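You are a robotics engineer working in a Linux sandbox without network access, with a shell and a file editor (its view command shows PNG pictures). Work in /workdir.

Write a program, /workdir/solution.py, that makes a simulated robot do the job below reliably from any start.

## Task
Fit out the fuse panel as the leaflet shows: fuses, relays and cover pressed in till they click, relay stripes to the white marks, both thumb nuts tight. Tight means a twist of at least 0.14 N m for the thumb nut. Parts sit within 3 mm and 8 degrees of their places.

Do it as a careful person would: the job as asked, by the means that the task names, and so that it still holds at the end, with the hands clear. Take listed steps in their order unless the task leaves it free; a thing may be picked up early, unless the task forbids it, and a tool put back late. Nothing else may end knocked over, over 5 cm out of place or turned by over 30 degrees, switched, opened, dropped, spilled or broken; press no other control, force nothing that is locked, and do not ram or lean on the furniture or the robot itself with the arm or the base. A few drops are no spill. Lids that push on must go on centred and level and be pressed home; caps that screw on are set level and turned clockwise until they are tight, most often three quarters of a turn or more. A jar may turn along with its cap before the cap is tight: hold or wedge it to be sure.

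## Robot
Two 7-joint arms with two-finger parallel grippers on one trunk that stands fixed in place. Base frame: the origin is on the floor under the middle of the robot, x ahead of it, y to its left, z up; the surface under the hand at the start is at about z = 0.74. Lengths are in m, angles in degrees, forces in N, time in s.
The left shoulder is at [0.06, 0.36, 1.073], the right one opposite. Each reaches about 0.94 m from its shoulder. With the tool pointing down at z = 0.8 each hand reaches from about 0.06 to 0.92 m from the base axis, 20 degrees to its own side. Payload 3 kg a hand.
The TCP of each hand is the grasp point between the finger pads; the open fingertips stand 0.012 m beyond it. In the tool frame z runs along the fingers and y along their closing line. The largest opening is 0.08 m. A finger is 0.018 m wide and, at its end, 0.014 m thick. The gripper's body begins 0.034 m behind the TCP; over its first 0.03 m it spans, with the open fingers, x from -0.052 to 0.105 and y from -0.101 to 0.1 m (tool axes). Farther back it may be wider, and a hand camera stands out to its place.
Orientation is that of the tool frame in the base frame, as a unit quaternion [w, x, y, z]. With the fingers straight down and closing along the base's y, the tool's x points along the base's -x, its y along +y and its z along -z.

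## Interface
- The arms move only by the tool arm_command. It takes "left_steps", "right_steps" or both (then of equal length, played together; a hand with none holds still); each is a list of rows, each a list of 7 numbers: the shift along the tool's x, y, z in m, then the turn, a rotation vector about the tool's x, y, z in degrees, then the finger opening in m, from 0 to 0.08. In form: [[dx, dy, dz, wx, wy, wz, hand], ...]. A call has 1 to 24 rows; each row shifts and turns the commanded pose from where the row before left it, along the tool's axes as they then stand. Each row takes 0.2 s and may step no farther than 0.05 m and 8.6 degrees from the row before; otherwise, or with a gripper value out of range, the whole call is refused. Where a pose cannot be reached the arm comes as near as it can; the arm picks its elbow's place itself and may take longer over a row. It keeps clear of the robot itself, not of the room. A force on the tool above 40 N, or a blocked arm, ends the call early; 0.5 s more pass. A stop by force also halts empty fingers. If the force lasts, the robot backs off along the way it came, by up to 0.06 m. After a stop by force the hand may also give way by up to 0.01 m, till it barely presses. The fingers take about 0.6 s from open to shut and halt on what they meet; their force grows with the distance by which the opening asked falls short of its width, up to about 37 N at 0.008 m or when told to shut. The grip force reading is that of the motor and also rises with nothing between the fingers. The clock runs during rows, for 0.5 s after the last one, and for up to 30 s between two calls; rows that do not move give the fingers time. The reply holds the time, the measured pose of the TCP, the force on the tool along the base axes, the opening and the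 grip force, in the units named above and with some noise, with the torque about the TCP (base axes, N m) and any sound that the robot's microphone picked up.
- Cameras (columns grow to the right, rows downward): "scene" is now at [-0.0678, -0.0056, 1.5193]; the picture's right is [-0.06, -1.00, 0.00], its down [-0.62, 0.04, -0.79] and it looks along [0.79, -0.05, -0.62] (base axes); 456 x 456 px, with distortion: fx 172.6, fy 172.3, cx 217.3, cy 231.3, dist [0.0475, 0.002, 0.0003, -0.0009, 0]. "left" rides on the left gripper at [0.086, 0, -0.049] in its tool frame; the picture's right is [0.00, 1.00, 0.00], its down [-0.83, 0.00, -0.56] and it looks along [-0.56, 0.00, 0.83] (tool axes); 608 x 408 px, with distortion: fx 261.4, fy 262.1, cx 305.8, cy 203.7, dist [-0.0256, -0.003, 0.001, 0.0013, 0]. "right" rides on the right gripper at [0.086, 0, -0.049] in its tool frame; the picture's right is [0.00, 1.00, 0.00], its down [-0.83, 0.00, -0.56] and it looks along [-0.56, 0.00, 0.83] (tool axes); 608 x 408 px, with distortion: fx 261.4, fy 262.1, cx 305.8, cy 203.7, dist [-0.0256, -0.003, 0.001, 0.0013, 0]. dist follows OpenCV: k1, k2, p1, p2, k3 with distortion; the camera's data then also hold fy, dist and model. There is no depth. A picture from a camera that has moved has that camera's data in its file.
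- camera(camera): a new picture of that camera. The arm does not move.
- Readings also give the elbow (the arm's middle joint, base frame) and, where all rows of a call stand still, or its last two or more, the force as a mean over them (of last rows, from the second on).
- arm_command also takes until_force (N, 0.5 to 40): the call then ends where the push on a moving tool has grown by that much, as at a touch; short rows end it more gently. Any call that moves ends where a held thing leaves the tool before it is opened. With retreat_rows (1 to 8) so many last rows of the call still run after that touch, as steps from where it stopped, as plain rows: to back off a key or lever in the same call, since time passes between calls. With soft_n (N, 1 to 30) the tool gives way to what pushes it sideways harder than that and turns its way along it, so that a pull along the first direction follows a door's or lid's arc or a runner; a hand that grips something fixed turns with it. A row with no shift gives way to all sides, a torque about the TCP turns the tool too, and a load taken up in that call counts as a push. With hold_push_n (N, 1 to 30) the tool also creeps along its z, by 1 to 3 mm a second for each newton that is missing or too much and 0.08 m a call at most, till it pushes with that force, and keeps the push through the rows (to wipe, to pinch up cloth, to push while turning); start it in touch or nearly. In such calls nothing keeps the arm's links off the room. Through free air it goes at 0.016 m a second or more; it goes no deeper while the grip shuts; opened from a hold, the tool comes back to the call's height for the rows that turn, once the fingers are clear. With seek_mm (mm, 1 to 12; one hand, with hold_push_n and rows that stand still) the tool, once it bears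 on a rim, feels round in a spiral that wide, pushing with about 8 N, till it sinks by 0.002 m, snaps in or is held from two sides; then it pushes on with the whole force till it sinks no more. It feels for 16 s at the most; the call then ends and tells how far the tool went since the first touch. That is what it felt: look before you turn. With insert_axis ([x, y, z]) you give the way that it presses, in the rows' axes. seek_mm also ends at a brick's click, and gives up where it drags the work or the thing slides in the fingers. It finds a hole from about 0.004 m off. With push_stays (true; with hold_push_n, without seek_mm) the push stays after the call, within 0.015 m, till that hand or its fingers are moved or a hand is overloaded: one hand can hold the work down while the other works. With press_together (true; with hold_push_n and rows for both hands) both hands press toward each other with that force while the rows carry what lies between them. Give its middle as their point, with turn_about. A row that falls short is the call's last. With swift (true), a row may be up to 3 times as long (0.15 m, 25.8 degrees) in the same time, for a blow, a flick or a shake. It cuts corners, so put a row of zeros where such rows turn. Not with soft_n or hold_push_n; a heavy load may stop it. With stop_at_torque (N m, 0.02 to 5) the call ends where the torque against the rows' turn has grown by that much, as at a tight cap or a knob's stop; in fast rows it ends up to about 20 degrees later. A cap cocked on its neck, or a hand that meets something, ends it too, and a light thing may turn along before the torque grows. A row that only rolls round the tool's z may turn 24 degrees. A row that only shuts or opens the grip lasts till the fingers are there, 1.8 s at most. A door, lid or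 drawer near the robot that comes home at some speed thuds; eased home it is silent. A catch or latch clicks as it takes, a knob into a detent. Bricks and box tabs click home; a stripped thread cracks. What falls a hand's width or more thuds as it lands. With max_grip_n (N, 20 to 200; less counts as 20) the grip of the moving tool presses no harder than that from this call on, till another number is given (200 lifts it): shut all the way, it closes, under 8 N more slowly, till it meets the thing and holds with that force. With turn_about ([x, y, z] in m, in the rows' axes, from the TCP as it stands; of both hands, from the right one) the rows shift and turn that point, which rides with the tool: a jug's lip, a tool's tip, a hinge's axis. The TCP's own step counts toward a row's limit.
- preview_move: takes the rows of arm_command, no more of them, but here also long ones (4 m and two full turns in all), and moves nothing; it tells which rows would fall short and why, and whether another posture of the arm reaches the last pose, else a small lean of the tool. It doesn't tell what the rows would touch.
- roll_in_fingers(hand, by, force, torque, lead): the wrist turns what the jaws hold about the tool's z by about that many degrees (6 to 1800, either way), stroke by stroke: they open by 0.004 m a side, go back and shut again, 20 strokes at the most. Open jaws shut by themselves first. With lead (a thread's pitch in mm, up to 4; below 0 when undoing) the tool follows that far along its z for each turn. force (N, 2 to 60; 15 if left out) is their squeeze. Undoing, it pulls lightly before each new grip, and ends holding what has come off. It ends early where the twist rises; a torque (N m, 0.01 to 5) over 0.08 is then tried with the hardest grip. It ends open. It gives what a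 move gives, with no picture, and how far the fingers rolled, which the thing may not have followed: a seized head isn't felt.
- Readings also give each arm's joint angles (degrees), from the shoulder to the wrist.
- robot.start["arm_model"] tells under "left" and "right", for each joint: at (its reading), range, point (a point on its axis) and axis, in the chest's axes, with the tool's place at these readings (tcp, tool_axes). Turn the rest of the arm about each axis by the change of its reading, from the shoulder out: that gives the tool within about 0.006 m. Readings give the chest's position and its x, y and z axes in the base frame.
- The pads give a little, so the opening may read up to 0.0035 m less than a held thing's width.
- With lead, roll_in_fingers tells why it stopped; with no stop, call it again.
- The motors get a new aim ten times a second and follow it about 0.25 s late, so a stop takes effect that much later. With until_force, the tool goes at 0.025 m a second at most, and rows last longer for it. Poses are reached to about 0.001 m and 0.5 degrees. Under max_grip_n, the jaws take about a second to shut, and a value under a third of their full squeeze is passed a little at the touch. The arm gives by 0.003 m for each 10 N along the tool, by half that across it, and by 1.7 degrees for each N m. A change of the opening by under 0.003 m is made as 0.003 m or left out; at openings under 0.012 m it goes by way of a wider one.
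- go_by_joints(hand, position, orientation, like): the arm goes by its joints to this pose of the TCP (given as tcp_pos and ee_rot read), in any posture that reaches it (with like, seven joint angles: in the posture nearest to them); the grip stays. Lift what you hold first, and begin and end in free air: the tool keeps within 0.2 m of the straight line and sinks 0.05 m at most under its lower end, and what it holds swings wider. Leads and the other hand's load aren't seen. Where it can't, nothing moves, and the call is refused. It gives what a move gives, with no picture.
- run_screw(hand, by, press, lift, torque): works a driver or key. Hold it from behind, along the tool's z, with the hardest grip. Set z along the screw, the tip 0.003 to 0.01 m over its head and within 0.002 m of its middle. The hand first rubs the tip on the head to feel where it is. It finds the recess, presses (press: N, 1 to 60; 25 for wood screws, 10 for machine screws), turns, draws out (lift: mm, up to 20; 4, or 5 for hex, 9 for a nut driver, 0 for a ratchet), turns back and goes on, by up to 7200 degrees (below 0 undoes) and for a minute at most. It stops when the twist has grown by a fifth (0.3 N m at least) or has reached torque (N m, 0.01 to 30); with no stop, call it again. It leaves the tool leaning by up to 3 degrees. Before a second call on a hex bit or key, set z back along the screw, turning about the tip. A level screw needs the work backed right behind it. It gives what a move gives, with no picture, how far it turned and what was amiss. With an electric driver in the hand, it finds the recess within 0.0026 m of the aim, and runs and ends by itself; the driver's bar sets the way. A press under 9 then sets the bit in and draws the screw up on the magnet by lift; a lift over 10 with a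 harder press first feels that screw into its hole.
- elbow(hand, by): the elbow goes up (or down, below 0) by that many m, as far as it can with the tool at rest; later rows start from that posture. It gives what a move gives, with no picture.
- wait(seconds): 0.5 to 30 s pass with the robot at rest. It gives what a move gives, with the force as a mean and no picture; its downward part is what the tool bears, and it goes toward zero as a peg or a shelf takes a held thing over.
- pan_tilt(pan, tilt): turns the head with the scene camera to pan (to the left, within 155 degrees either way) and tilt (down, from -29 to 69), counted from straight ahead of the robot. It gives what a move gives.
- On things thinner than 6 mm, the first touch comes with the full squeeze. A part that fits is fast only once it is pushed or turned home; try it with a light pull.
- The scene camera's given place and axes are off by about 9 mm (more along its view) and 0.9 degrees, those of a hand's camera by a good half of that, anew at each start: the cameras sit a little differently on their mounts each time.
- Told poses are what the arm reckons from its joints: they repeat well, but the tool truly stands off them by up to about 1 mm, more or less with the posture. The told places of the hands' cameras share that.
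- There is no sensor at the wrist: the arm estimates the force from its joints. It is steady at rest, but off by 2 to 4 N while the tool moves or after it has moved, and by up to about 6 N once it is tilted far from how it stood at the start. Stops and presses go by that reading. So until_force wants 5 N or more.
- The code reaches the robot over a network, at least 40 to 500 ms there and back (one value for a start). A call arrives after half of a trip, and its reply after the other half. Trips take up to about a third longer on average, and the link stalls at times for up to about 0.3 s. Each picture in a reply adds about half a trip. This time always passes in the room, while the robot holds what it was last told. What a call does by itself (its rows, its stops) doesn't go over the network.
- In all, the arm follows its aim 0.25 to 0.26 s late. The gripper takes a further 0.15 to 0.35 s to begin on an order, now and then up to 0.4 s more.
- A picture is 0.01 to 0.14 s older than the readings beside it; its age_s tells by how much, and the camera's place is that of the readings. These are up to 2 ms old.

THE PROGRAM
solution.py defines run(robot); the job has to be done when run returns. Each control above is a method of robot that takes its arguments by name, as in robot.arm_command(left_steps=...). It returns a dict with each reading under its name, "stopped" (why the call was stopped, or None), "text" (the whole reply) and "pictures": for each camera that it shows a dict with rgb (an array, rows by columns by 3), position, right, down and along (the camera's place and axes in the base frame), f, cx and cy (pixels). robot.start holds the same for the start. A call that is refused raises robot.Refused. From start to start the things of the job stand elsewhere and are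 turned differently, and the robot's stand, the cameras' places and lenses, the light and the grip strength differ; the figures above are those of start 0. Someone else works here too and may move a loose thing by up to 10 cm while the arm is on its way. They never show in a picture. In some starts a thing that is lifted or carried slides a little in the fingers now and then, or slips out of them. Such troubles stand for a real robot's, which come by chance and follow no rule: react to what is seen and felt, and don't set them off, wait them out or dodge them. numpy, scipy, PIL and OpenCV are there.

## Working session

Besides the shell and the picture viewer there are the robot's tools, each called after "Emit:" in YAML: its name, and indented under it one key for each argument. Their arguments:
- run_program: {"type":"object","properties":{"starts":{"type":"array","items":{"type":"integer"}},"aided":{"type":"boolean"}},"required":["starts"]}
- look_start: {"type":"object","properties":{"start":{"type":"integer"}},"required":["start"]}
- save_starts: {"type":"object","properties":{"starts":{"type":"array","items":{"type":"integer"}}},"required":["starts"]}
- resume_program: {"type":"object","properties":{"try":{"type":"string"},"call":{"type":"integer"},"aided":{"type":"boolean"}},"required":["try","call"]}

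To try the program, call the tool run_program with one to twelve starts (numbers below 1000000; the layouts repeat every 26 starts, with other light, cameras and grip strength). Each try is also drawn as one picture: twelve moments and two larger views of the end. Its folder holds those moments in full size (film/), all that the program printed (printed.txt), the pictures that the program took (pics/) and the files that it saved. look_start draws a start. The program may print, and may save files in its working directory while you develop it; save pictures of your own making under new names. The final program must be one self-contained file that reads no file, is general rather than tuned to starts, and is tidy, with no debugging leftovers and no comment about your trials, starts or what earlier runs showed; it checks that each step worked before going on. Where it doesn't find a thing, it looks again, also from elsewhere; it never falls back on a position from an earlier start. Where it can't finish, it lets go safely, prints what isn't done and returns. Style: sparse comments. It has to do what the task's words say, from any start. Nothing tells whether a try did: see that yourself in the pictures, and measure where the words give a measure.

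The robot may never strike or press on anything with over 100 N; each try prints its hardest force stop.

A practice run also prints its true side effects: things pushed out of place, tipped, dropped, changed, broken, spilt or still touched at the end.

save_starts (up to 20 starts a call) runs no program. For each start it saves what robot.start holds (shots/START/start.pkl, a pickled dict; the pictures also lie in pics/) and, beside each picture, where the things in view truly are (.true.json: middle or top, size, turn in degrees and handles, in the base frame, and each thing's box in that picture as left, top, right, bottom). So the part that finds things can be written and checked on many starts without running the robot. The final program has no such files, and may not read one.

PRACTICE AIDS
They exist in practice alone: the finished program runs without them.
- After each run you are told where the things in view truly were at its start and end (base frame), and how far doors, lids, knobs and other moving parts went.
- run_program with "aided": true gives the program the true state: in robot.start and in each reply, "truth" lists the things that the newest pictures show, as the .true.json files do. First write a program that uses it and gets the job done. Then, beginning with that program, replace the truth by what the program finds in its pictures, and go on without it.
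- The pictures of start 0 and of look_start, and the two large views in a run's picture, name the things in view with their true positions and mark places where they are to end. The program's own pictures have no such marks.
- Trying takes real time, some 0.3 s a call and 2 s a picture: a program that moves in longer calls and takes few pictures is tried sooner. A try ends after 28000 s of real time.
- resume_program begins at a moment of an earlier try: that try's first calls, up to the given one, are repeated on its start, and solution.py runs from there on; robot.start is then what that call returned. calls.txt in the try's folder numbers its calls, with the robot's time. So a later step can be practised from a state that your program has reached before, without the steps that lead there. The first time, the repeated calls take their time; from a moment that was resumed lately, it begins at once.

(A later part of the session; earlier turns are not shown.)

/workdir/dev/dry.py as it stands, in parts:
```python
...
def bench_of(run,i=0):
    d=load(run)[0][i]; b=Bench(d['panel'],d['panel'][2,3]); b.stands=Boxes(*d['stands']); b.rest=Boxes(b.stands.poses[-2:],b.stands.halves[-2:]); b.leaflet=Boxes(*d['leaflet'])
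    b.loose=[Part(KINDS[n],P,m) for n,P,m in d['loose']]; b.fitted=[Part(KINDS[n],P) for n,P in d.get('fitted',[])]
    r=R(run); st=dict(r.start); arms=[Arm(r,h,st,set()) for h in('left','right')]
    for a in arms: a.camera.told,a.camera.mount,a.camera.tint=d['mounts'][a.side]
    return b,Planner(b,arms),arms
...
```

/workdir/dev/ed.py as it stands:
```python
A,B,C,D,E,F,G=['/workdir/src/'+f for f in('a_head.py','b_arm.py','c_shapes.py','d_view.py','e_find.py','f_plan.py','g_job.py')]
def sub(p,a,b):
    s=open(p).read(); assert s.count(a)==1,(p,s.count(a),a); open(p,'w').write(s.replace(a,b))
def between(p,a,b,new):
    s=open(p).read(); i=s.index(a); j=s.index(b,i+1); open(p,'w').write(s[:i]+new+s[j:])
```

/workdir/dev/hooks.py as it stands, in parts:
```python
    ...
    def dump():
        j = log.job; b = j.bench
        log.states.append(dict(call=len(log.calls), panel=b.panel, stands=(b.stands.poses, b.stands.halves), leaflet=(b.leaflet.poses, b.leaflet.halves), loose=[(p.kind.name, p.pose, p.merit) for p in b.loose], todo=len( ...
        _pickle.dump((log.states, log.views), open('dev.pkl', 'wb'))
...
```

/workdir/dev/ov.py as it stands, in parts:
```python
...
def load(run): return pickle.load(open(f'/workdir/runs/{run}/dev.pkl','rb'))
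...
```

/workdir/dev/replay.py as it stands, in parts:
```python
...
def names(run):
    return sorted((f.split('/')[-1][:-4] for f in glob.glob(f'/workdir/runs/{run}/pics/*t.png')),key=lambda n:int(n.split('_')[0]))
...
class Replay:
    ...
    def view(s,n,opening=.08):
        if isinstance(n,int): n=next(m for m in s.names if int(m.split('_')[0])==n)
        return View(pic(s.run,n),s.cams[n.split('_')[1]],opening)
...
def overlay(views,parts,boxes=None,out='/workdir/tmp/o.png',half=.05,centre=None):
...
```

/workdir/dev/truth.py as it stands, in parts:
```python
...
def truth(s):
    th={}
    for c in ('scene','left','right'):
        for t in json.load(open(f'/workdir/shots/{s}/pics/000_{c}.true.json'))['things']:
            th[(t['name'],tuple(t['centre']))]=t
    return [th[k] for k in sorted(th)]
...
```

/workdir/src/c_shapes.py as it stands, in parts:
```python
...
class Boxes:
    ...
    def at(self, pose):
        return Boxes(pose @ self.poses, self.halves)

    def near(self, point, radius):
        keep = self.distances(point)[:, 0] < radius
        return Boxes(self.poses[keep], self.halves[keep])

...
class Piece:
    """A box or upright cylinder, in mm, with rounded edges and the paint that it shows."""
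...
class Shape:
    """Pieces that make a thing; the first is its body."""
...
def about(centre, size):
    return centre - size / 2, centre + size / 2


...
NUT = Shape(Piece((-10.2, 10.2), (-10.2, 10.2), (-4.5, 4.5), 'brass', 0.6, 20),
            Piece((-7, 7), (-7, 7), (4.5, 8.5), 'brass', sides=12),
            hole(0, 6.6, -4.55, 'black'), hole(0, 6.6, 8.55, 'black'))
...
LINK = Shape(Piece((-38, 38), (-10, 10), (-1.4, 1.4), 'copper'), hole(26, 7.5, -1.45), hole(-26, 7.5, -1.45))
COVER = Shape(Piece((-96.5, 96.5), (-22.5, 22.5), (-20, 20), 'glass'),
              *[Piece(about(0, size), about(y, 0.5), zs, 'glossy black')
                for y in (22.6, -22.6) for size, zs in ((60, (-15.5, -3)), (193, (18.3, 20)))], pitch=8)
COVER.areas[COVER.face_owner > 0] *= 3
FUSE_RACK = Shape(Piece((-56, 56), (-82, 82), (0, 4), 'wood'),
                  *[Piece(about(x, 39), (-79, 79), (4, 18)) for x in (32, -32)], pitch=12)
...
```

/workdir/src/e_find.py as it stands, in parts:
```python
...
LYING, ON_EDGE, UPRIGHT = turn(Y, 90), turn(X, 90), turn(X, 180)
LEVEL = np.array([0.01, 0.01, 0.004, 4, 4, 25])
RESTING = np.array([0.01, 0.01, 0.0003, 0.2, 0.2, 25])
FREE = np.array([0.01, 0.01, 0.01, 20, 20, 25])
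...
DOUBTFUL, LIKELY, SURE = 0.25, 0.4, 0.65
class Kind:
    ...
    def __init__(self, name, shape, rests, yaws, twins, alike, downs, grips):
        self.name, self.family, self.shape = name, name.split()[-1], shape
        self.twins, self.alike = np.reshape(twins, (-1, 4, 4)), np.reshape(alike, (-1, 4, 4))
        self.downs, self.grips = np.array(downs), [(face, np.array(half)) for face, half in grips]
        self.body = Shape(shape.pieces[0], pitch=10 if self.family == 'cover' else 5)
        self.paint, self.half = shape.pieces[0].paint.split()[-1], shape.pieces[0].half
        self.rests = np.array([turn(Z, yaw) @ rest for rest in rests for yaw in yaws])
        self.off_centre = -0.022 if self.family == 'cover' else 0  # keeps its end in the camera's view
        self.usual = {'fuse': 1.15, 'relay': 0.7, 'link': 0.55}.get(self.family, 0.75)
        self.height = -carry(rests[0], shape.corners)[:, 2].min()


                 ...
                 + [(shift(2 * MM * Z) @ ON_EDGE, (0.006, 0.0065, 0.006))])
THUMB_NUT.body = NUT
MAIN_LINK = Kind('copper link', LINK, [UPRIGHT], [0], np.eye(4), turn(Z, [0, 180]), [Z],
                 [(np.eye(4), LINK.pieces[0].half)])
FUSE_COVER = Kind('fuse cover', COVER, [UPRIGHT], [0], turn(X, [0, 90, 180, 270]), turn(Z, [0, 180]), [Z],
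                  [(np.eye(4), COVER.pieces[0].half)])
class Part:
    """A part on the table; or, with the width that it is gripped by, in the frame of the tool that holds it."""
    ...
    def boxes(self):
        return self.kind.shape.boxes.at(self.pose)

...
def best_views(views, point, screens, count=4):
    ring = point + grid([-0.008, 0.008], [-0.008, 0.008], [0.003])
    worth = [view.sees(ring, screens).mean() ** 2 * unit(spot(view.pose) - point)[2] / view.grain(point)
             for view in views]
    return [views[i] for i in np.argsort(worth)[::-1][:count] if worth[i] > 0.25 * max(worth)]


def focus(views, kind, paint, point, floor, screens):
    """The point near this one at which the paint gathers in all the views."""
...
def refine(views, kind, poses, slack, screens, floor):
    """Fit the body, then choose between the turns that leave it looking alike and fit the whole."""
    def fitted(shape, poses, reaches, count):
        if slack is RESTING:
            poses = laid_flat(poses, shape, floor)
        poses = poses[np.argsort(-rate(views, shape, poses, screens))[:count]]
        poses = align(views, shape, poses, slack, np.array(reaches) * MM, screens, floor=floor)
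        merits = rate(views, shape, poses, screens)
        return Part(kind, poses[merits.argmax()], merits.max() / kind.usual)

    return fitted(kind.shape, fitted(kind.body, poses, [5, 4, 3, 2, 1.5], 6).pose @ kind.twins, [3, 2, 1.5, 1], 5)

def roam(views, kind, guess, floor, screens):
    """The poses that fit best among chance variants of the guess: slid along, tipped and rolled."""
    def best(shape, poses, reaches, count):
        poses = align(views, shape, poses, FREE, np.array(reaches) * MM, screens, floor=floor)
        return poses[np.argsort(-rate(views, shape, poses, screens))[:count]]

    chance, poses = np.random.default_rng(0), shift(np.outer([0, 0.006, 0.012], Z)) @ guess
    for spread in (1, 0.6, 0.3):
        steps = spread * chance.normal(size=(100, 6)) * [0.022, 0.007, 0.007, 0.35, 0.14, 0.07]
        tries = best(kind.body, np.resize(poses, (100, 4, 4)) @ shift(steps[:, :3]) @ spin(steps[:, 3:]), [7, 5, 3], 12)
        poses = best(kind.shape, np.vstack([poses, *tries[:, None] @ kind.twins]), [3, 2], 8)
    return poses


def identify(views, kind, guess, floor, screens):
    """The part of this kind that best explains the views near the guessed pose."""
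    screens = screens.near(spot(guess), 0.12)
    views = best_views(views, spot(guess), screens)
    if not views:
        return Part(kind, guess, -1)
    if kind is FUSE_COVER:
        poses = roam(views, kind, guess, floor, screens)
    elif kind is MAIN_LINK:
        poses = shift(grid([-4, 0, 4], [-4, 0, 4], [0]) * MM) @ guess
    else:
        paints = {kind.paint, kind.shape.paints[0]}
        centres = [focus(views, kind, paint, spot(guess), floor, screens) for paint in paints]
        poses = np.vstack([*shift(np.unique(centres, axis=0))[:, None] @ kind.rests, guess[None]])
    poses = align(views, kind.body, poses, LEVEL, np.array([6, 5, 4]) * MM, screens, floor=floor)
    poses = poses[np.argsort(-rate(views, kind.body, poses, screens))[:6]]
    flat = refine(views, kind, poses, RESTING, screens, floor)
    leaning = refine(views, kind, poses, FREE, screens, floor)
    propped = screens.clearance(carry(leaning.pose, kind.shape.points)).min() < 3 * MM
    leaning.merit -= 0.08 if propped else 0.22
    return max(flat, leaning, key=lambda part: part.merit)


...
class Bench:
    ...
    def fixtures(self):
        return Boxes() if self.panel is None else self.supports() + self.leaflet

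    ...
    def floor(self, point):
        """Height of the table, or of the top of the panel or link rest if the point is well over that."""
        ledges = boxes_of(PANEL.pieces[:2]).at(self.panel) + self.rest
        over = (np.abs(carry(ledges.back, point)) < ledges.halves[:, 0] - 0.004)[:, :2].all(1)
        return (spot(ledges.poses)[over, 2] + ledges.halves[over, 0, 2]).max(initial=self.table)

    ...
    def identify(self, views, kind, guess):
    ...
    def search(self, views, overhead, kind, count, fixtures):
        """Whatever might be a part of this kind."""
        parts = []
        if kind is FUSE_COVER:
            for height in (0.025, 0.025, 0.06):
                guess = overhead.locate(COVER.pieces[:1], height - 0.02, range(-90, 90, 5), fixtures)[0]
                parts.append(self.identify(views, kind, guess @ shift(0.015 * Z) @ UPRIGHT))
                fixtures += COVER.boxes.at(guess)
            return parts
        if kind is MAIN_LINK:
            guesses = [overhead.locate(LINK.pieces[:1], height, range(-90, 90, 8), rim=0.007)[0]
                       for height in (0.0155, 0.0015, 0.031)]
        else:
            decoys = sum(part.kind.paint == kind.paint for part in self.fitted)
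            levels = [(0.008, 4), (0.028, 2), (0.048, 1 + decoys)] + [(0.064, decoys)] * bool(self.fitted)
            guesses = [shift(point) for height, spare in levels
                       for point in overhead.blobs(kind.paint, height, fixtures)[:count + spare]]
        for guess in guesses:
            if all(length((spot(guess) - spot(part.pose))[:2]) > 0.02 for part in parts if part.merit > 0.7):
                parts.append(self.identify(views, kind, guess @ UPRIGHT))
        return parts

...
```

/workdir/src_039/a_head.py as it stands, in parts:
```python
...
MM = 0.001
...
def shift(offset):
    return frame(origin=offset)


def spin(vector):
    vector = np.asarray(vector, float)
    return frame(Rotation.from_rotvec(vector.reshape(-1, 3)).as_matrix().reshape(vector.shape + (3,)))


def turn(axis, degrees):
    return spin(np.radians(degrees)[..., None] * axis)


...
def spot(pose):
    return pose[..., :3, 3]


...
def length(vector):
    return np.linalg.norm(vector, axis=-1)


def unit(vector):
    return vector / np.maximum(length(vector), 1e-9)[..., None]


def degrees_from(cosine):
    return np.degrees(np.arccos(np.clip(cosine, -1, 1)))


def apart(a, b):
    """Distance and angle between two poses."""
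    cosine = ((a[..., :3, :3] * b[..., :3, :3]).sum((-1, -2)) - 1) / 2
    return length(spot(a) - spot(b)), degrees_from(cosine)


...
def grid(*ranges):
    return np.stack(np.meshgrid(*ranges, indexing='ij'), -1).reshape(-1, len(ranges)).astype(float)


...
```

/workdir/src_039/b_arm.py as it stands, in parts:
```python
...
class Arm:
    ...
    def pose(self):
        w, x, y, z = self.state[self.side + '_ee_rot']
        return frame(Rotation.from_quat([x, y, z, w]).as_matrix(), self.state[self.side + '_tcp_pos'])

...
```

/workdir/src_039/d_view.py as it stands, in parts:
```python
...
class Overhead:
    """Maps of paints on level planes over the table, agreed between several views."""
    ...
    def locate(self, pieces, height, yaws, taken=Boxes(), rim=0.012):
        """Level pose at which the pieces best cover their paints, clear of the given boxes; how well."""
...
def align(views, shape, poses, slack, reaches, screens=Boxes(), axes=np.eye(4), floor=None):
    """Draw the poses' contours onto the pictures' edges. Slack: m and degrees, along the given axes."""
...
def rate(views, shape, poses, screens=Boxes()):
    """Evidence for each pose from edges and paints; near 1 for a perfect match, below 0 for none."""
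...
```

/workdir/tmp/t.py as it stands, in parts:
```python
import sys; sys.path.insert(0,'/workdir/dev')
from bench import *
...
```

```bash
cd /workdir; cat dev/replay.py; cat dev/truth.py; ls runs | tr '\n' ' '; ls runs/037_start140 runs/037_start140/pics | head -30; head -30 runs/037_start140/calls.txt
```

```text
"""views and a calibrated bench from the png+json pictures of an unaided run"""
import sys,json,glob,pickle,os,types,numpy as np,cv2
src=''.join(open(f).read() for f in sorted(glob.glob('/workdir/src/*.py')))
exec(compile(src,'solution','exec'),globals())
from PIL import Image
def pic(run,name):
    j=json.load(open(f'/workdir/runs/{run}/pics/{name}.json')); j['rgb']=np.array(Image.open(f'/workdir/runs/{run}/pics/{name}.png').convert('RGB')); return j
def names(run):
    return sorted((f.split('/')[-1][:-4] for f in glob.glob(f'/workdir/runs/{run}/pics/*t.png')),key=lambda n:int(n.split('_')[0]))
MOUNT=frame(np.c_[[0,1,0],[-.8268,0,-.5625],[-.5625,0,.8268]],[.0861,0,-.0485])
class Replay:
    def __init__(s,run,start=None):
        s.run=run; s.names=names(run); s.cams={}
        for side in('left','right'):
            p=pic(run,'000_'+side)
            if start is not None:
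                w,x,y,z=start[side+'_ee_rot']; tool=frame(Rotation.from_quat([x,y,z,w]).as_matrix(),start[side+'_tcp_pos'])
            else: tool=placement(p)@inverse(MOUNT)
            s.cams[side]=Camera(p,tool)
        first=[n for n in s.names if not n.startswith('000')][:12]
        views=[s.view(n) for n in first]
        for c in s.cams.values(): c.balance(views[:6])
        panel,_=Overhead(views[:6],TABLE,cell=.005).locate(PANEL_MARKS,0,span(40,2.5))
        panel=calibrate(views,panel); s.bench=Bench(panel,panel[2,3]); s.bench.find_stands(views); s.first=views
    def view(s,n,opening=.08):
        if isinstance(n,int): n=next(m for m in s.names if int(m.split('_')[0])==n)
        return View(pic(s.run,n),s.cams[n.split('_')[1]],opening)
    def between(s,a,b): return [s.view(n) for n in s.names if a<=int(n.split('_')[0])<=b]
def show(p): return f'{p.kind.name} {spot(p.pose).round(4)} z-axis {p.pose[:3,2].round(2)} merit {p.merit:.2f}'
def overlay(views,parts,boxes=None,out='/workdir/tmp/o.png',half=.05,centre=None):
    tiles=[]
    for v in views:
        c=spot(parts[0].pose) if centre is None else centre; uv=v.project(c); k=200/(half/v.grain(c)); M=np.array([[-k,0,200+k*uv[0]],[0,-k,200+k*uv[1]]])
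        im=cv2.warpAffine(np.uint8(255*v.rgb[...,::-1]),M,(400,400),flags=cv2.INTER_CUBIC)
        for p,col in zip(parts,[(255,0,255),(255,255,0),(0,255,0),(0,0,255)]):
            for q in v.project(p.kind.shape.outline(p.pose[None],spot(v.pose))[2]): cv2.circle(im,tuple(np.int32(M@np.r_[q,1])),1,col,-1)
        if boxes is not None:
            for q in v.project(boxes.corners().reshape(-1,3)): cv2.circle(im,tuple(np.int32(M@np.r_[q,1])),2,(255,0,0),-1)
        tiles.append(im)
    while len(tiles)%min(4,len(tiles)): tiles.append(0*tiles[0])
    n=min(4,len(tiles)); cv2.imwrite(out,np.vstack([np.hstack(tiles[i:i+n]) for i in range(0,len(tiles),n)]))
import json
def truth(s):
    th={}
    for c in ('scene','left','right'):
        for t in json.load(open(f'/workdir/shots/{s}/pics/000_{c}.true.json'))['things']:
            th[(t['name'],tuple(t['centre']))]=t
    return [th[k] for k in sorted(th)]
if __name__=='__main__':
  import numpy as np
  for s in range(26):
    T=truth(s);print('--',s,len(T),end=' ')
    for t in T:
        c=t['centre'];r=min(np.hypot(c[0]-.06,c[1]-y) for y in(.36,-.36))
        nom={'fuse':(88,.744),'relay':(90,.753),'nut':(0,.746),'link':(0,.755),'cover':(0,.76)}[t['name'].split()[1]]
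        if t['tilt']!=nom[0] or abs(c[2]-nom[1])>1e-4 or r>0.82: print(f"| {t['name']} {c} y{t['yaw']:.0f} t{t['tilt']} r{r:.2f}",end=' ')
    print()
002_start1 004_start0 005_start0 006_start0 006_start26 007_start0 008_start0 009_start0 010_start0 011_start0 012_start0 013_start0 013_start1 013_start10 013_start11 013_start2 013_start3 013_start4 013_start5 013_start6 013_start7 013_start8 013_start9 014_start0 015_start0 016_start0 016_start3 017_start12 017_start13 017_start14 018_start15 018_start16 019_start17 019_start18 019_start19 019_start20 019_start21 019_start22 019_start23 019_start24 019_start25 020_start12 020_start17 020_start2 021_start1 021_start12 021_start13 021_start14 021_start15 021_start16 021_start17 021_start18 021_start19 021_start2 021_start22 021_start23 022_start1 022_start12 022_start13 022_start15 022_start16 022_start19 022_start2 022_start22 022_start23 023_start0 023_start3 023_start4 023_start5 023_start6 024_start0 024_start10 024_start6 024_start7 024_start8 024_start9 025_start11 025_start13 025_start16 025_start22 025_start3 025_start4 025_start5 025_start7 025_start9 026_start105 026_start106 026_start116 026_start118 026_start119 026_start124 026_start125 026_start128 026_start129 027_start104 027_start110 027_start111 027_start112 027_start114 027_start121 027_start122 027_start123 027_start127 028_start105 028_start106 028_start114 028_start125 029_start114 030_start105 030_start106 030_start114 030_start125 031_start105 031_start106 031_start114 031_start125 032_start105 032_start12 032_start125 032_start18 032_start7 033_start107 033_start108 033_start109 033_start113 033_start115 033_start117 033_start120 033_start126 033_start137 034_start20 034_start3 034_start9 035_start0 035_start20 035_start24 035_start7 035_start8 036_start130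 036_start131 036_start132 036_start133 036_start134 036_start135 036_start136 036_start138 036_start163 037_start139 037_start140 037_start141 037_start142 037_start143 037_start144 037_start145 037_start146 037_start147 038_start11 038_start14 038_start17 038_start2 038_start20 038_start23 038_start5 038_start8 039_start11 039_start13 039_start17 039_start20 039_start23 039_start3 039_start7 039_start8 runs/037_start140:
calls.txt
film
film.png
pics
printed.txt
solution.py

runs/037_start140/pics:
000_left.json
000_left.png
000_right.json
000_right.png
000_scene.json
000_scene.png
007_left.json
007_left.png
010_left.json
010_left.png
014_left.json
014_left.png
019_right.json
019_right.png
022_right.json
022_right.png
026_right.json
026_right.png
031_left.json
031_left.png
034_left.json
1 1.3 s arm_command
2 2.1 s arm_command
3 3.6 s go_by_joints
4 5.2 s go_by_joints
5 6.0 s arm_command
6 6.1 s camera
7 7.8 s go_by_joints
8 8.6 s arm_command
9 8.7 s camera
10 11.2 s go_by_joints
11 12.0 s arm_command
12 12.1 s camera
13 15.2 s go_by_joints
14 17.1 s go_by_joints
15 17.9 s arm_command
16 18.0 s camera
17 19.5 s go_by_joints
18 20.3 s arm_command
19 20.4 s camera
20 22.8 s go_by_joints
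21 23.6 s arm_command
22 23.7 s camera
23 27.3 s go_by_joints
24 30.4 s go_by_joints
25 31.2 s arm_command
26 31.3 s camera
27 33.3 s go_by_joints
28 34.1 s arm_command
29 34.2 s camera
30 38.4 s go_by_joints
```

```bash
cd /workdir; cat > dev/cov2.py <<'E'
"""cov2.py runs...: the cover in the first survey and the close looks of unaided runs, against the layout's truth"""
from replay import *
from truth import truth
import time
for run in map(os.path.basename,sys.argv[1:]):
    f=f'/workdir/tmp/rp_{run}.pkl'
    if os.path.exists(f): R=Replay.__new__(Replay); R.__dict__=pickle.load(open(f,'rb')); R.first=[R.view(n) for n in [n for n in R.names if not n.startswith('000')][:12]]
    else:
        R=Replay(run); pickle.dump({k:v for k,v in R.__dict__.items() if k!='first'},open(f,'wb'))
    b=R.bench; t=[x for x in truth(int(run.split('start')[1])%26) if 'cover' in x['name']]; t0=time.time()
    P=sorted(b.search(R.first,Overhead(R.first,b.table,b.leaflet),FUSE_COVER,1,b.fixtures()),key=lambda p:-p.merit); p=P[0]
    others=max([q.merit for q in P if apart(q.pose,p.pose)[0]>.03],default=-1)
    row=f"{run[9:]} m{p.merit:.2f}/{others:.2f} t{degrees_from(-p.pose[2,2]):.0f} e{length(spot(p.pose)-t[0]['centre'])*1e3 if t else -1:.0f} {time.time()-t0:.0f}s |"
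    close=[n for n in R.names[15:] for j in [json.load(open(f'/workdir/runs/{run}/pics/{n}.json'))] if length(np.array(j['position'])+.25*np.array(j['along'])-spot(p.pose))<.015]
    for a,c in list(zip(close[::2],close[1::2]))[:2]:
        V=[R.view(a),R.view(c)]; q=b.identify(V,FUSE_COVER,p.pose)
        side=max(abs(unit(spot(v.pose)-spot(p.pose))@np.cross(p.pose[:3,0],Z)) for v in V)
        row+=f" m{q.merit:.2f} t{degrees_from(-q.pose[2,2]):.0f} d{apart(q.pose,p.pose)[0]*1e3:.1f} side{side:.2f};"
    print(row,flush=True)
E
export OMP_NUM_THREADS=1 OPENBLAS_NUM_THREADS=1; (dev/py dev/cov2.py runs/026* runs/027* runs/033_start1[01]* > tmp/c1.txt 2>&1 & dev/py dev/cov2.py runs/033_start1[23]* runs/036* runs/037* > tmp/c2.txt 2>&1; wait); cat tmp/c1.txt tmp/c2.txt
```

```text
105 m1.27/-1.00 t0 e1 6s | m0.99 t0 d0.9 side0.69;
106 m0.93/-1.00 t180 e1 5s | m0.76 t180 d0.4 side0.17;
116 m0.89/-0.23 t0 e2 6s | m0.76 t0 d0.3 side0.53;
118 m1.10/-1.00 t0 e2 7s | m1.11 t0 d1.1 side0.59;
119 m0.97/-1.00 t0 e1 8s | m1.04 t0 d1.1 side0.55;
124 m0.92/-1.00 t0 e1 8s | m0.95 t0 d1.0 side0.63;
125 m1.10/-1.00 t0 e1 6s | m1.04 t0 d0.6 side0.68;
128 m1.20/-1.00 t0 e1 7s | m1.03 t0 d1.6 side0.65;
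129 m1.10/-1.00 t0 e2 8s | m1.13 t0 d0.8 side0.56;
104 m0.55/0.51 t0 e1 8s | m0.77 t0 d1.2 side0.49;
110 m0.90/-1.00 t0 e2 6s | m0.99 t0 d0.8 side0.55;
111 m0.67/-1.00 t180 e9 6s | m0.82 t0 d8.1 side0.46;
112 m0.82/-1.00 t0 e2 8s | m0.77 t0 d2.4 side0.61;
114 m0.91/-1.00 t0 e2 9s | m1.10 t0 d1.1 side0.72;
121 m1.29/-1.00 t0 e2 9s | m1.32 t0 d0.7 side0.73;
122 m0.68/-1.00 t0 e1 5s | m0.67 t0 d0.4 side0.56;
123 m0.88/-1.00 t0 e1 8s | m0.80 t0 d0.6 side0.59; m0.81 t0 d3.9 side0.57;
127 m1.33/-1.00 t0 e1 9s | m1.34 t0 d0.5 side0.72;
107 m0.99/-1.00 t0 e1 9s | m0.95 t0 d0.6 side0.56;
108 m0.99/-1.00 t0 e3 8s | m0.92 t0 d2.6 side0.55;
109 m0.81/-1.00 t0 e2 7s | m0.75 t0 d0.8 side0.56;
113 m1.05/-1.00 t0 e1 7s | m1.02 t0 d0.3 side0.56;
115 m1.15/-1.00 t0 e2 6s | m1.07 t0 d1.3 side0.73;
117 m0.71/-1.00 t0 e2 6s | m0.56 t0 d0.6 side0.56;
120 m0.55/-1.00 t0 e2 6s | m0.48 t0 d1.1 side0.50; m0.49 t0 d1.3 side0.51;
126 m1.24/-1.00 t0 e1 7s | m1.23 t0 d0.9 side0.68;
137 m0.62/-1.00 t180 e3 7s | m0.86 t0 d0.7 side0.47;
130 m0.55/0.44 t0 e2 8s | m0.80 t0 d0.7 side0.57;
131 m1.03/-1.00 t0 e2 6s | m0.79 t0 d1.8 side0.69;
132 m1.11/-0.02 t180 e0 5s | m0.68 t180 d0.8 side0.16; m0.67 t0 d0.9 side0.17;
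133 m0.93/-1.00 t0 e0 9s | m0.87 t0 d0.5 side0.55;
134 m0.84/-1.00 t0 e4 9s | m0.72 t0 d3.1 side0.67;
135 m1.03/-1.00 t0 e1 6s | m1.09 t0 d0.3 side0.71;
136 m0.75/-1.00 t0 e2 8s | m0.73 t0 d0.5 side0.71; m0.83 t0 d6.1 side0.69;
138 m0.77/-1.00 t0 e0 8s | m0.80 t0 d0.5 side0.61;
163 m0.65/-0.60 t0 e1 7s | m0.85 t0 d0.8 side0.47;
139 m1.15/-1.00 t0 e2 9s | m1.28 t0 d1.4 side0.73;
140 m1.05/-1.00 t0 e2 9s | m1.11 t0 d1.7 side0.72;
141 m1.11/-1.00 t0 e1 7s | m1.05 t0 d0.6 side0.62;
142 m1.06/-1.00 t0 e1 7s | m0.93 t0 d0.8 side0.71;
143 m0.91/-1.00 t0 e1 6s | m0.70 t0 d0.3 side0.55;
144 m1.10/-1.00 t0 e1 7s | m0.97 t0 d0.6 side0.59;
145 m0.96/-1.00 t0 e1 8s | m0.84 t0 d1.0 side0.69;
146 m1.06/-1.00 t0 e3 6s | m1.06 t0 d2.0 side0.64;
147 m1.14/-1.00 t0 e2 8s |
```

```bash
cd /workdir; cat > dev/t31.py <<'E'
from replay import *
from truth import truth
ims=[]
for run in ('026_start106','027_start111','033_start137','027_start104'):
    R=Replay.__new__(Replay); R.__dict__=pickle.load(open(f'/workdir/tmp/rp_{run}.pkl','rb')); R.first=[R.view(n) for n in [n for n in R.names if not n.startswith('000')][:12]]
    b=R.bench; t=[x for x in truth(int(run.split('start')[1])%26) if 'cover' in x['name']][0]
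    P=shift(t['centre'])@turn(Z,t['yaw'])@UPRIGHT; sc=b.fixtures().near(spot(P),.12); V=best_views(R.first,spot(P),sc)
    Q=align(V,COVER,P@FUSE_COVER.twins,RESTING,np.array([3,2,1.5,1])*MM,sc,floor=b.table)
    S=Shape(*[COVER.pieces[i] for i in(0,1,3)],pitch=8); S.areas[S.face_owner>0]*=3
    print(run,'full',rate(V,COVER,Q,sc).round(2),'strips',rate(V,S,Q,sc).round(2),'body',rate(V,FUSE_COVER.body,Q,sc).round(2))
    overlay(V,[Part(FUSE_COVER,Q[0])],half=.11); im=cv2.imread('/workdir/tmp/o.png'); ims.append(np.pad(im,((0,0),(0,1600-im.shape[1]),(0,0)))[40:360])
cv2.imwrite('/workdir/tmp/o.png',np.vstack(ims))
E
dev/py dev/t31.py
```

```text
026_start106 full [ 0.47  0.09  0.51 -0.01] strips [0.48 0.08 0.48 0.04] body [0.46 0.26 0.46 0.25]
027_start111 full [0.43 0.08 0.26 0.  ] strips [0.39 0.08 0.27 0.08] body [0.28 0.27 0.28 0.26]
033_start137 full [ 0.39  0.1   0.18 -0.01] strips [0.35 0.11 0.27 0.1 ] body [0.29 0.26 0.29 0.25]
027_start104 full [ 0.4  -0.02  0.31 -0.06] strips [0.41 0.06 0.36 0.06] body [0.4  0.32 0.41 0.32]
```

View /workdir/tmp/o.png

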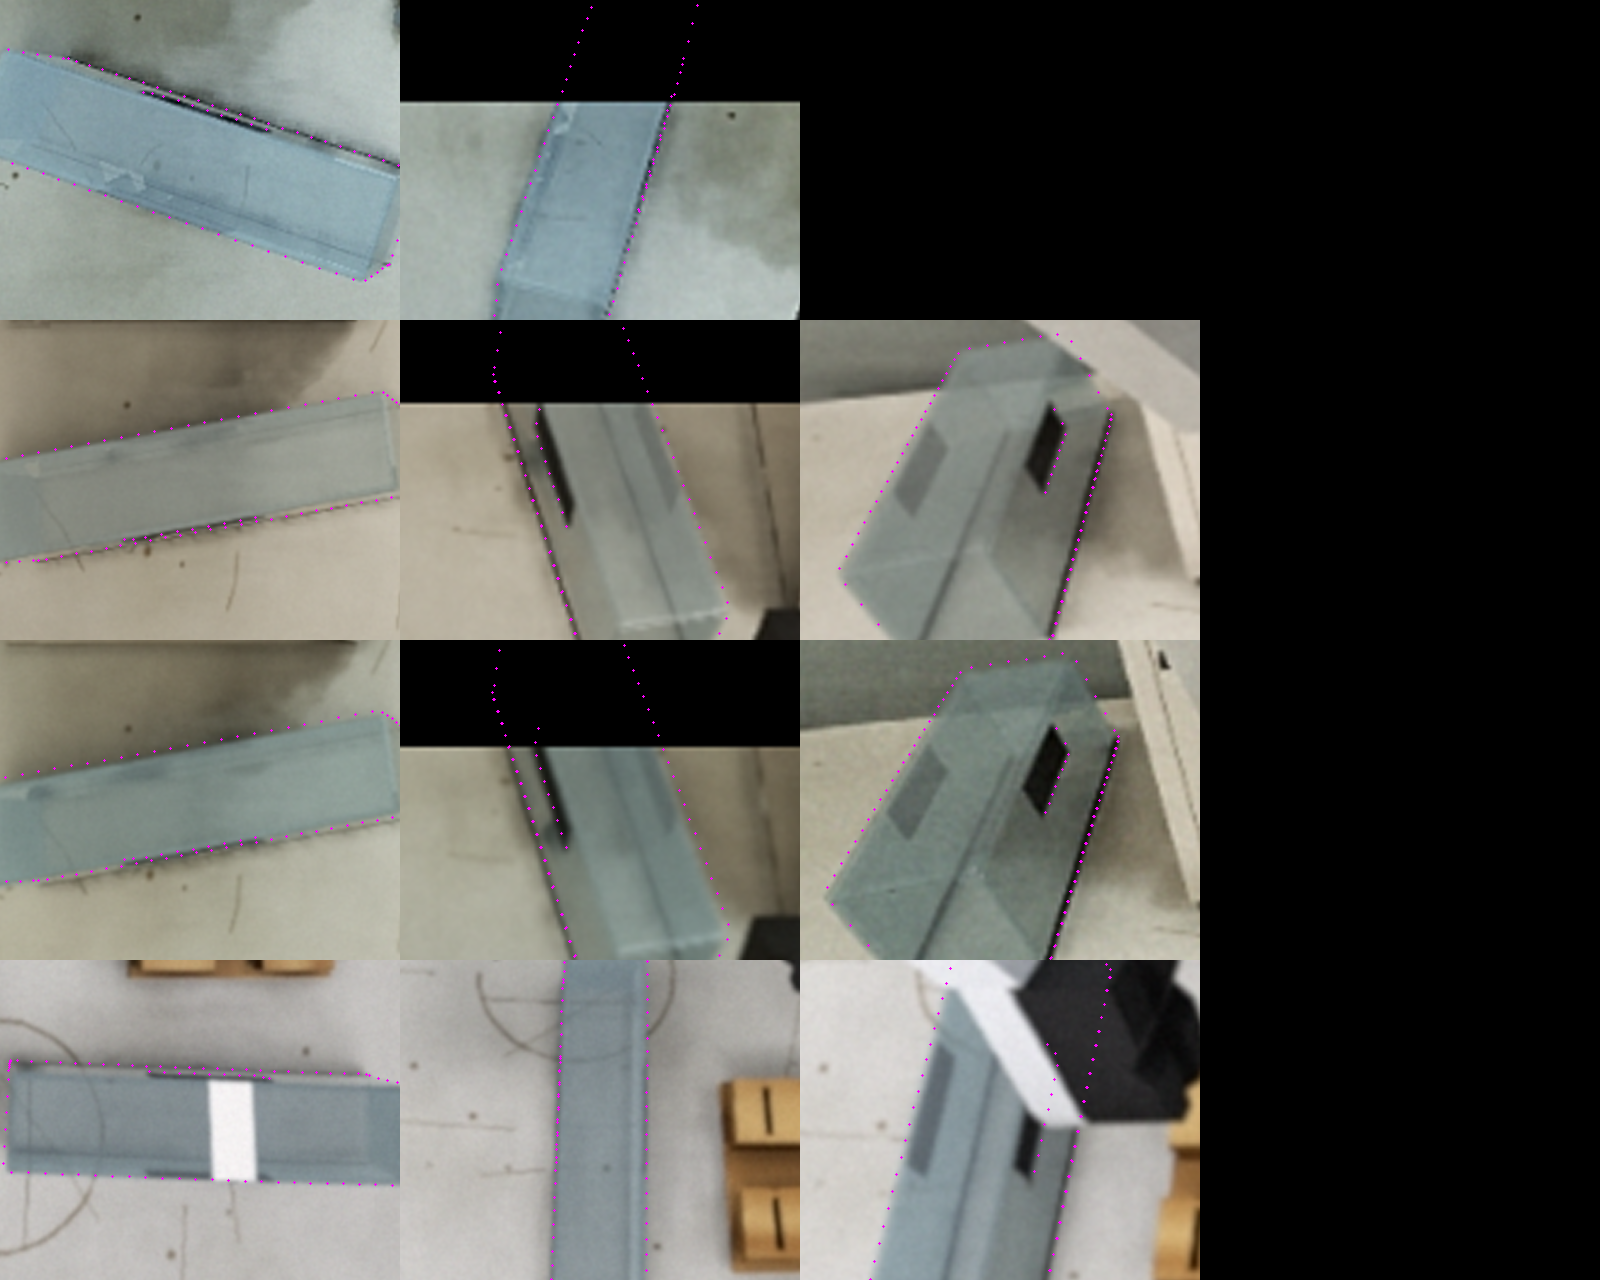

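```bash
cd /workdir; cat > tmp/e1.py <<'E'
import sys; sys.path.insert(0,'/workdir/dev')
from ed import *
between(C,"COVER = Shape(","FUSE_RACK =",'''GLASS = Shape(Piece((-96.5, 96.5), (-22.5, 22.5), (-20, 20), 'glass'), pitch=10)
COVER = Shape(*GLASS.pieces, *[Piece(about(0, size), about(y, 0.1), zs, 'glossy black') for y in (22.9, -22.9)
                               for size, zs in ((60, (-15.5, -3)), (193, (18.3, 20)))], pitch=8)
COVER.areas[COVER.face_owner > 0] *= 3
COVER.size[np.isin(COVER.owner, [2, 4])] *= 0.5
''')
sub(E,"overhead.locate(COVER.pieces[:1], ","overhead.locate(GLASS.pieces, ")
sub(E,"fixtures += COVER.boxes.at(guess)","fixtures += GLASS.boxes.at(guess)")
sub(E,"self.body = Shape(shape.pieces[0], pitch=10 if self.family == 'cover' else 5)","self.body = shape if self.family in ('nut', 'cover') else Shape(shape.pieces[0], pitch=5)")
sub(E,"THUMB_NUT.body = NUT\n","")
sub(E,"""        tries = best(kind.body, np.resize(poses, (100, 4, 4)) @ shift(steps[:, :3]) @ spin(steps[:, 3:]), [7, 5, 3], 12)
        poses = best(kind.shape, np.vstack([poses, *tries[:, None] @ kind.twins]), [3, 2], 8)
""","""        tries = best(GLASS, np.resize(poses, (100, 4, 4)) @ shift(steps[:, :3]) @ spin(steps[:, 3:]), [7, 5, 3], 12)
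        poses = best(COVER, np.vstack([poses, *tries[:, None] @ FUSE_COVER.twins]), [3, 2], 6)
""")
sub(E,"def roam(views, kind, guess, floor, screens):\n    \"\"\"The poses that","def roam(views, guess, floor, screens):\n    \"\"\"The cover's poses that")
between(E,"    if kind is FUSE_COVER:\n        poses = roam","    flat = refine(",'''    if kind is FUSE_COVER:
        poses = roam(views, guess, floor, screens)
    else:
        if kind is MAIN_LINK:
            poses = shift(grid([-4, 0, 4], [-4, 0, 4], [0]) * MM) @ guess
        else:
            paints = {kind.paint, kind.shape.paints[0]}
            centres = [focus(views, kind, paint, spot(guess), floor, screens) for paint in paints]
            poses = np.vstack([*shift(np.unique(centres, axis=0))[:, None] @ kind.rests, guess[None]])
        poses = align(views, kind.body, poses, LEVEL, np.array([6, 5, 4]) * MM, screens, floor=floor)
        poses = poses[np.argsort(-rate(views, kind.body, poses, screens))[:6]]
''')
sub(E,"""        merits = rate(views, shape, poses, screens)
        return Part""","""        merits = rate(views, shape, poses, screens)
        merits -= 0.1 * (kind is FUSE_COVER) * (poses[:, 2, 2] > -0.7)  # in doubt, it is the right way up
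        return Part""")
E
python3 tmp/e1.py
cat > dev/t32.py <<'E'
"""margins between the cover's rolls at known poses"""
from dry import *
C=pickle.load(open('/workdir/tmp/cv.pkl','rb'))
for c in C:
    if c['kind']!='close': continue
    run=c['run']; S,V=load(run); b=bench_of(run,max([0]+[i for i,s in enumerate(S) if s['call']<=c['call']]))[0]; b.loose=[p for p in b.loose if p.kind is not FUSE_COVER]
    views=[view(run,n,S) for n in c['ns']]; kind=FUSE_COVER; t=c['t']
    seen=b.identify(views,kind,c['prior'])
    if seen.merit<LIKELY: seen=max(b.search(views,Overhead(views,b.table,b.leaflet,centre=spot(c['prior']),half=(.2,.2)),kind,1,b.fixtures()),key=lambda p:p.merit)
    sc=b.fixtures().near(spot(seen.pose),.12); Q=align(views,COVER,seen.pose@kind.twins,FREE,np.array([3,2,1.5,1])*MM,sc,floor=b.floor(spot(seen.pose)))
    side=max(abs(unit(spot(v.pose)-spot(seen.pose))@np.cross(seen.pose[:3,0],Z)) for v in views)
    print(f"{run[9:]}@{c['d']} m{seen.merit:.2f} tilt {degrees_from(-seen.pose[2,2]):.0f}",t and f"true {t['tilt']} e{length(spot(seen.pose)-t['centre'])*1e3:.0f}",rate(views,COVER,Q,sc),f'side {side:.2f}',flush=True)
E
export OMP_NUM_THREADS=1 OPENBLAS_NUM_THREADS=1; ( (dev/py dev/t32.py; dev/py dev/cov.py survey; dev/py dev/cov2.py runs/026*) > tmp/c1.txt 2>&1 & dev/py dev/cov2.py runs/027* runs/033* runs/036* runs/037* > tmp/c2.txt 2>&1; wait); cat tmp/c1.txt tmp/c2.txt
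```

```text
11@394 m0.57 tilt 11 true 12 e1 [ 0.49  0.06  0.4  -0.01] side 0.57
11@428 m1.06 tilt 0 true 0 e1 [0.81 0.23 0.65 0.27] side 0.58
11@462 m1.28 tilt 90 true 90 e1 [1.08 0.42 0.32 0.63] side 0.52
11@526 m1.03 tilt 180 true 180 e1 [0.92 0.33 0.53 0.16] side 0.70
11@560 m1.06 tilt 175 true 175 e1 [0.95 0.17 0.66 0.18] side 0.47
13@745 m0.14 tilt 15 None [ 0.15 -0.03 -0.06 -0.11] side 0.77
17@354 m0.88 tilt 90 true 86 e2 [ 0.58  0.24 -0.03  0.13] side 0.46
17@430 m0.34 tilt 12 true 172 e17 [ 0.3  -0.04  0.33 -0.09] side 0.07
20@463 m0.67 tilt 90 None [ 0.6   0.35 -0.11  0.3 ] side 0.32
20@568 m0.52 tilt 168 None [0.65 0.14 0.2  0.06] side 0.45
20@662 m0.50 tilt 174 None [ 0.54 -0.01  0.14  0.07] side 0.57
20@886 m0.59 tilt 165 None [ 0.17 -0.03 -0.07 -0.24] side 0.53
20@913 m0.91 tilt 90 None [0.66 0.18 0.1  0.15] side 0.12
23@449 m0.82 tilt 25 true 25 e1 [0.67 0.15 0.35 0.16] side 0.48
23@485 m0.68 tilt 25 true 25 e1 [0.57 0.16 0.61 0.11] side 0.33
23@617 m0.48 tilt 176 true 176 e1 [0.52 0.07 0.29 0.01] side 0.50
7@657 m1.10 tilt 16 true 15 e1 [0.89 0.25 0.46 0.37] side 0.47
8@500 m1.23 tilt 94 true 92 e1 [1.08 0.55 0.33 0.37] side 0.44
8@534 m1.26 tilt 167 true 167 e1 [1.11 0.41 0.63 0.44] side 0.56
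8@569 m1.31 tilt 169 true 168 e1 [1.14 0.33 0.59 0.55] side 0.54
8@664 m1.18 tilt 91 true 90 e1 [1.04 0.42 0.43 0.57] side 0.70
8@883 m0.77 tilt 10 true 11 e1 [0.67 0.08 0.69 0.03] side 0.21
13@745 first 0.00 m0.24 h0.0 [718. 150. 784.] tilt 15 None 11.0s
17@430 first 0.00 m0.54 h0.0 [560. 246. 774.] tilt 172 true 172 e1 10.3s
20@568 first 0.00 m0.55 h0.0 [783. 168. 765.] tilt 168 None 10.9s
20@662 first 0.00 m0.39 h0.0 [756. 234. 771.] tilt 173 None 8.8s
23@617 first 0.00 m0.71 h0.0 [738. 293. 776.] tilt 176 true 176 e2 11.7s
8@569 first 0.00 m0.95 h0.0 [787. 137. 768.] tilt 168 true 168 e1 12.7s
8@664 first 0.00 m0.75 h0.0 [798.  79. 778.] tilt 91 true 90 e3 11.7s
105 m1.21/-1.00 t0 e1 7s | m0.88 t0 d0.3 side0.69;
106 m0.94/-1.00 t0 e2 6s | m0.73 t0 d0.7 side0.17;
116 m0.87/-0.23 t0 e2 7s | m0.69 t0 d0.2 side0.54;
118 m0.99/-1.00 t0 e2 8s | m0.96 t0 d1.0 side0.59;
119 m0.89/-1.00 t0 e1 9s | m0.95 t0 d1.0 side0.55;
124 m0.84/-1.00 t0 e1 8s | m0.84 t0 d0.7 side0.62;
125 m1.05/-1.00 t0 e1 6s | m0.94 t0 d0.5 side0.68;
128 m1.11/-1.00 t0 e1 6s | m0.95 t0 d1.3 side0.65;
129 m1.06/-1.00 t0 e2 9s | m1.04 t0 d0.7 side0.56;
104 m0.52/-1.00 t0 e1 9s | m0.71 t0 d1.1 side0.49;
110 m0.84/-1.00 t0 e2 7s | m0.96 t0 d1.1 side0.54;
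111 m0.63/-1.00 t0 e9 7s | m0.81 t0 d8.1 side0.46;
112 m0.81/-1.00 t0 e2 8s | m0.75 t0 d2.8 side0.61;
114 m0.87/-1.00 t0 e2 9s | m0.99 t0 d1.2 side0.73;
121 m1.18/-1.00 t0 e2 9s | m1.19 t0 d0.9 side0.73;
122 m0.61/-1.00 t0 e1 5s | m0.62 t0 d0.5 side0.56;
123 m0.86/-1.00 t0 e1 9s | m0.78 t0 d1.1 side0.58; m0.78 t0 d4.2 side0.57;
127 m1.21/-1.00 t0 e1 9s | m1.21 t0 d0.6 side0.72;
107 m0.96/-1.00 t0 e1 9s | m0.87 t0 d0.5 side0.56;
108 m0.93/-1.00 t0 e2 9s | m0.85 t0 d2.5 side0.55;
109 m0.86/-1.00 t0 e2 8s | m0.75 t0 d1.0 side0.56;
113 m0.94/-1.00 t0 e1 8s | m0.97 t0 d0.3 side0.56;
115 m1.06/-1.00 t0 e1 7s | m0.98 t0 d1.0 side0.73;
117 m0.68/-1.00 t0 e2 6s | m0.48 t0 d0.5 side0.56;
120 m0.51/-1.00 t0 e2 7s | m0.41 t0 d0.9 side0.50; m0.42 t0 d1.1 side0.51;
126 m1.12/-1.00 t0 e1 8s | m1.12 t0 d0.9 side0.68;
137 m0.60/-1.00 t0 e3 7s | m0.85 t0 d0.4 side0.47;
130 m0.65/-1.00 t0 e6 9s | m0.72 t0 d4.9 side0.57;
131 m1.01/-1.00 t0 e2 7s | m0.75 t0 d1.6 side0.69;
132 m0.93/-1.00 t180 e0 6s | m0.69 t0 d0.6 side0.16; m0.69 t0 d0.7 side0.17;
133 m0.88/-1.00 t0 e1 10s | m0.87 t0 d0.5 side0.55;
134 m0.81/-1.00 t0 e2 10s | m0.70 t0 d1.5 side0.68;
135 m0.95/-1.00 t0 e1 8s | m0.99 t0 d0.2 side0.71;
136 m0.71/-1.00 t0 e1 8s | m0.72 t0 d0.8 side0.71; m0.72 t0 d6.4 side0.70;
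138 m0.77/-1.00 t0 e0 8s | m0.83 t0 d0.7 side0.61;
163 m0.61/-0.61 t0 e9 7s | m0.82 t0 d9.3 side0.46;
139 m1.08/-1.00 t0 e2 8s | m1.15 t0 d0.6 side0.73;
140 m1.05/-1.00 t0 e2 9s | m1.08 t0 d1.5 side0.72;
141 m1.04/-1.00 t0 e1 7s | m0.96 t0 d0.4 side0.62;
142 m0.98/-1.00 t0 e1 7s | m0.81 t0 d0.8 side0.71;
143 m0.81/-1.00 t0 e1 6s | m0.61 t0 d0.2 side0.55;
144 m1.01/-1.00 t0 e1 6s | m0.86 t0 d0.7 side0.59;
145 m0.87/-1.00 t0 e1 7s | m0.72 t0 d1.1 side0.69;
146 m0.98/-1.00 t0 e3 6s | m0.98 t0 d1.7 side0.64;
147 m1.04/-1.00 t0 e2 8s |
```

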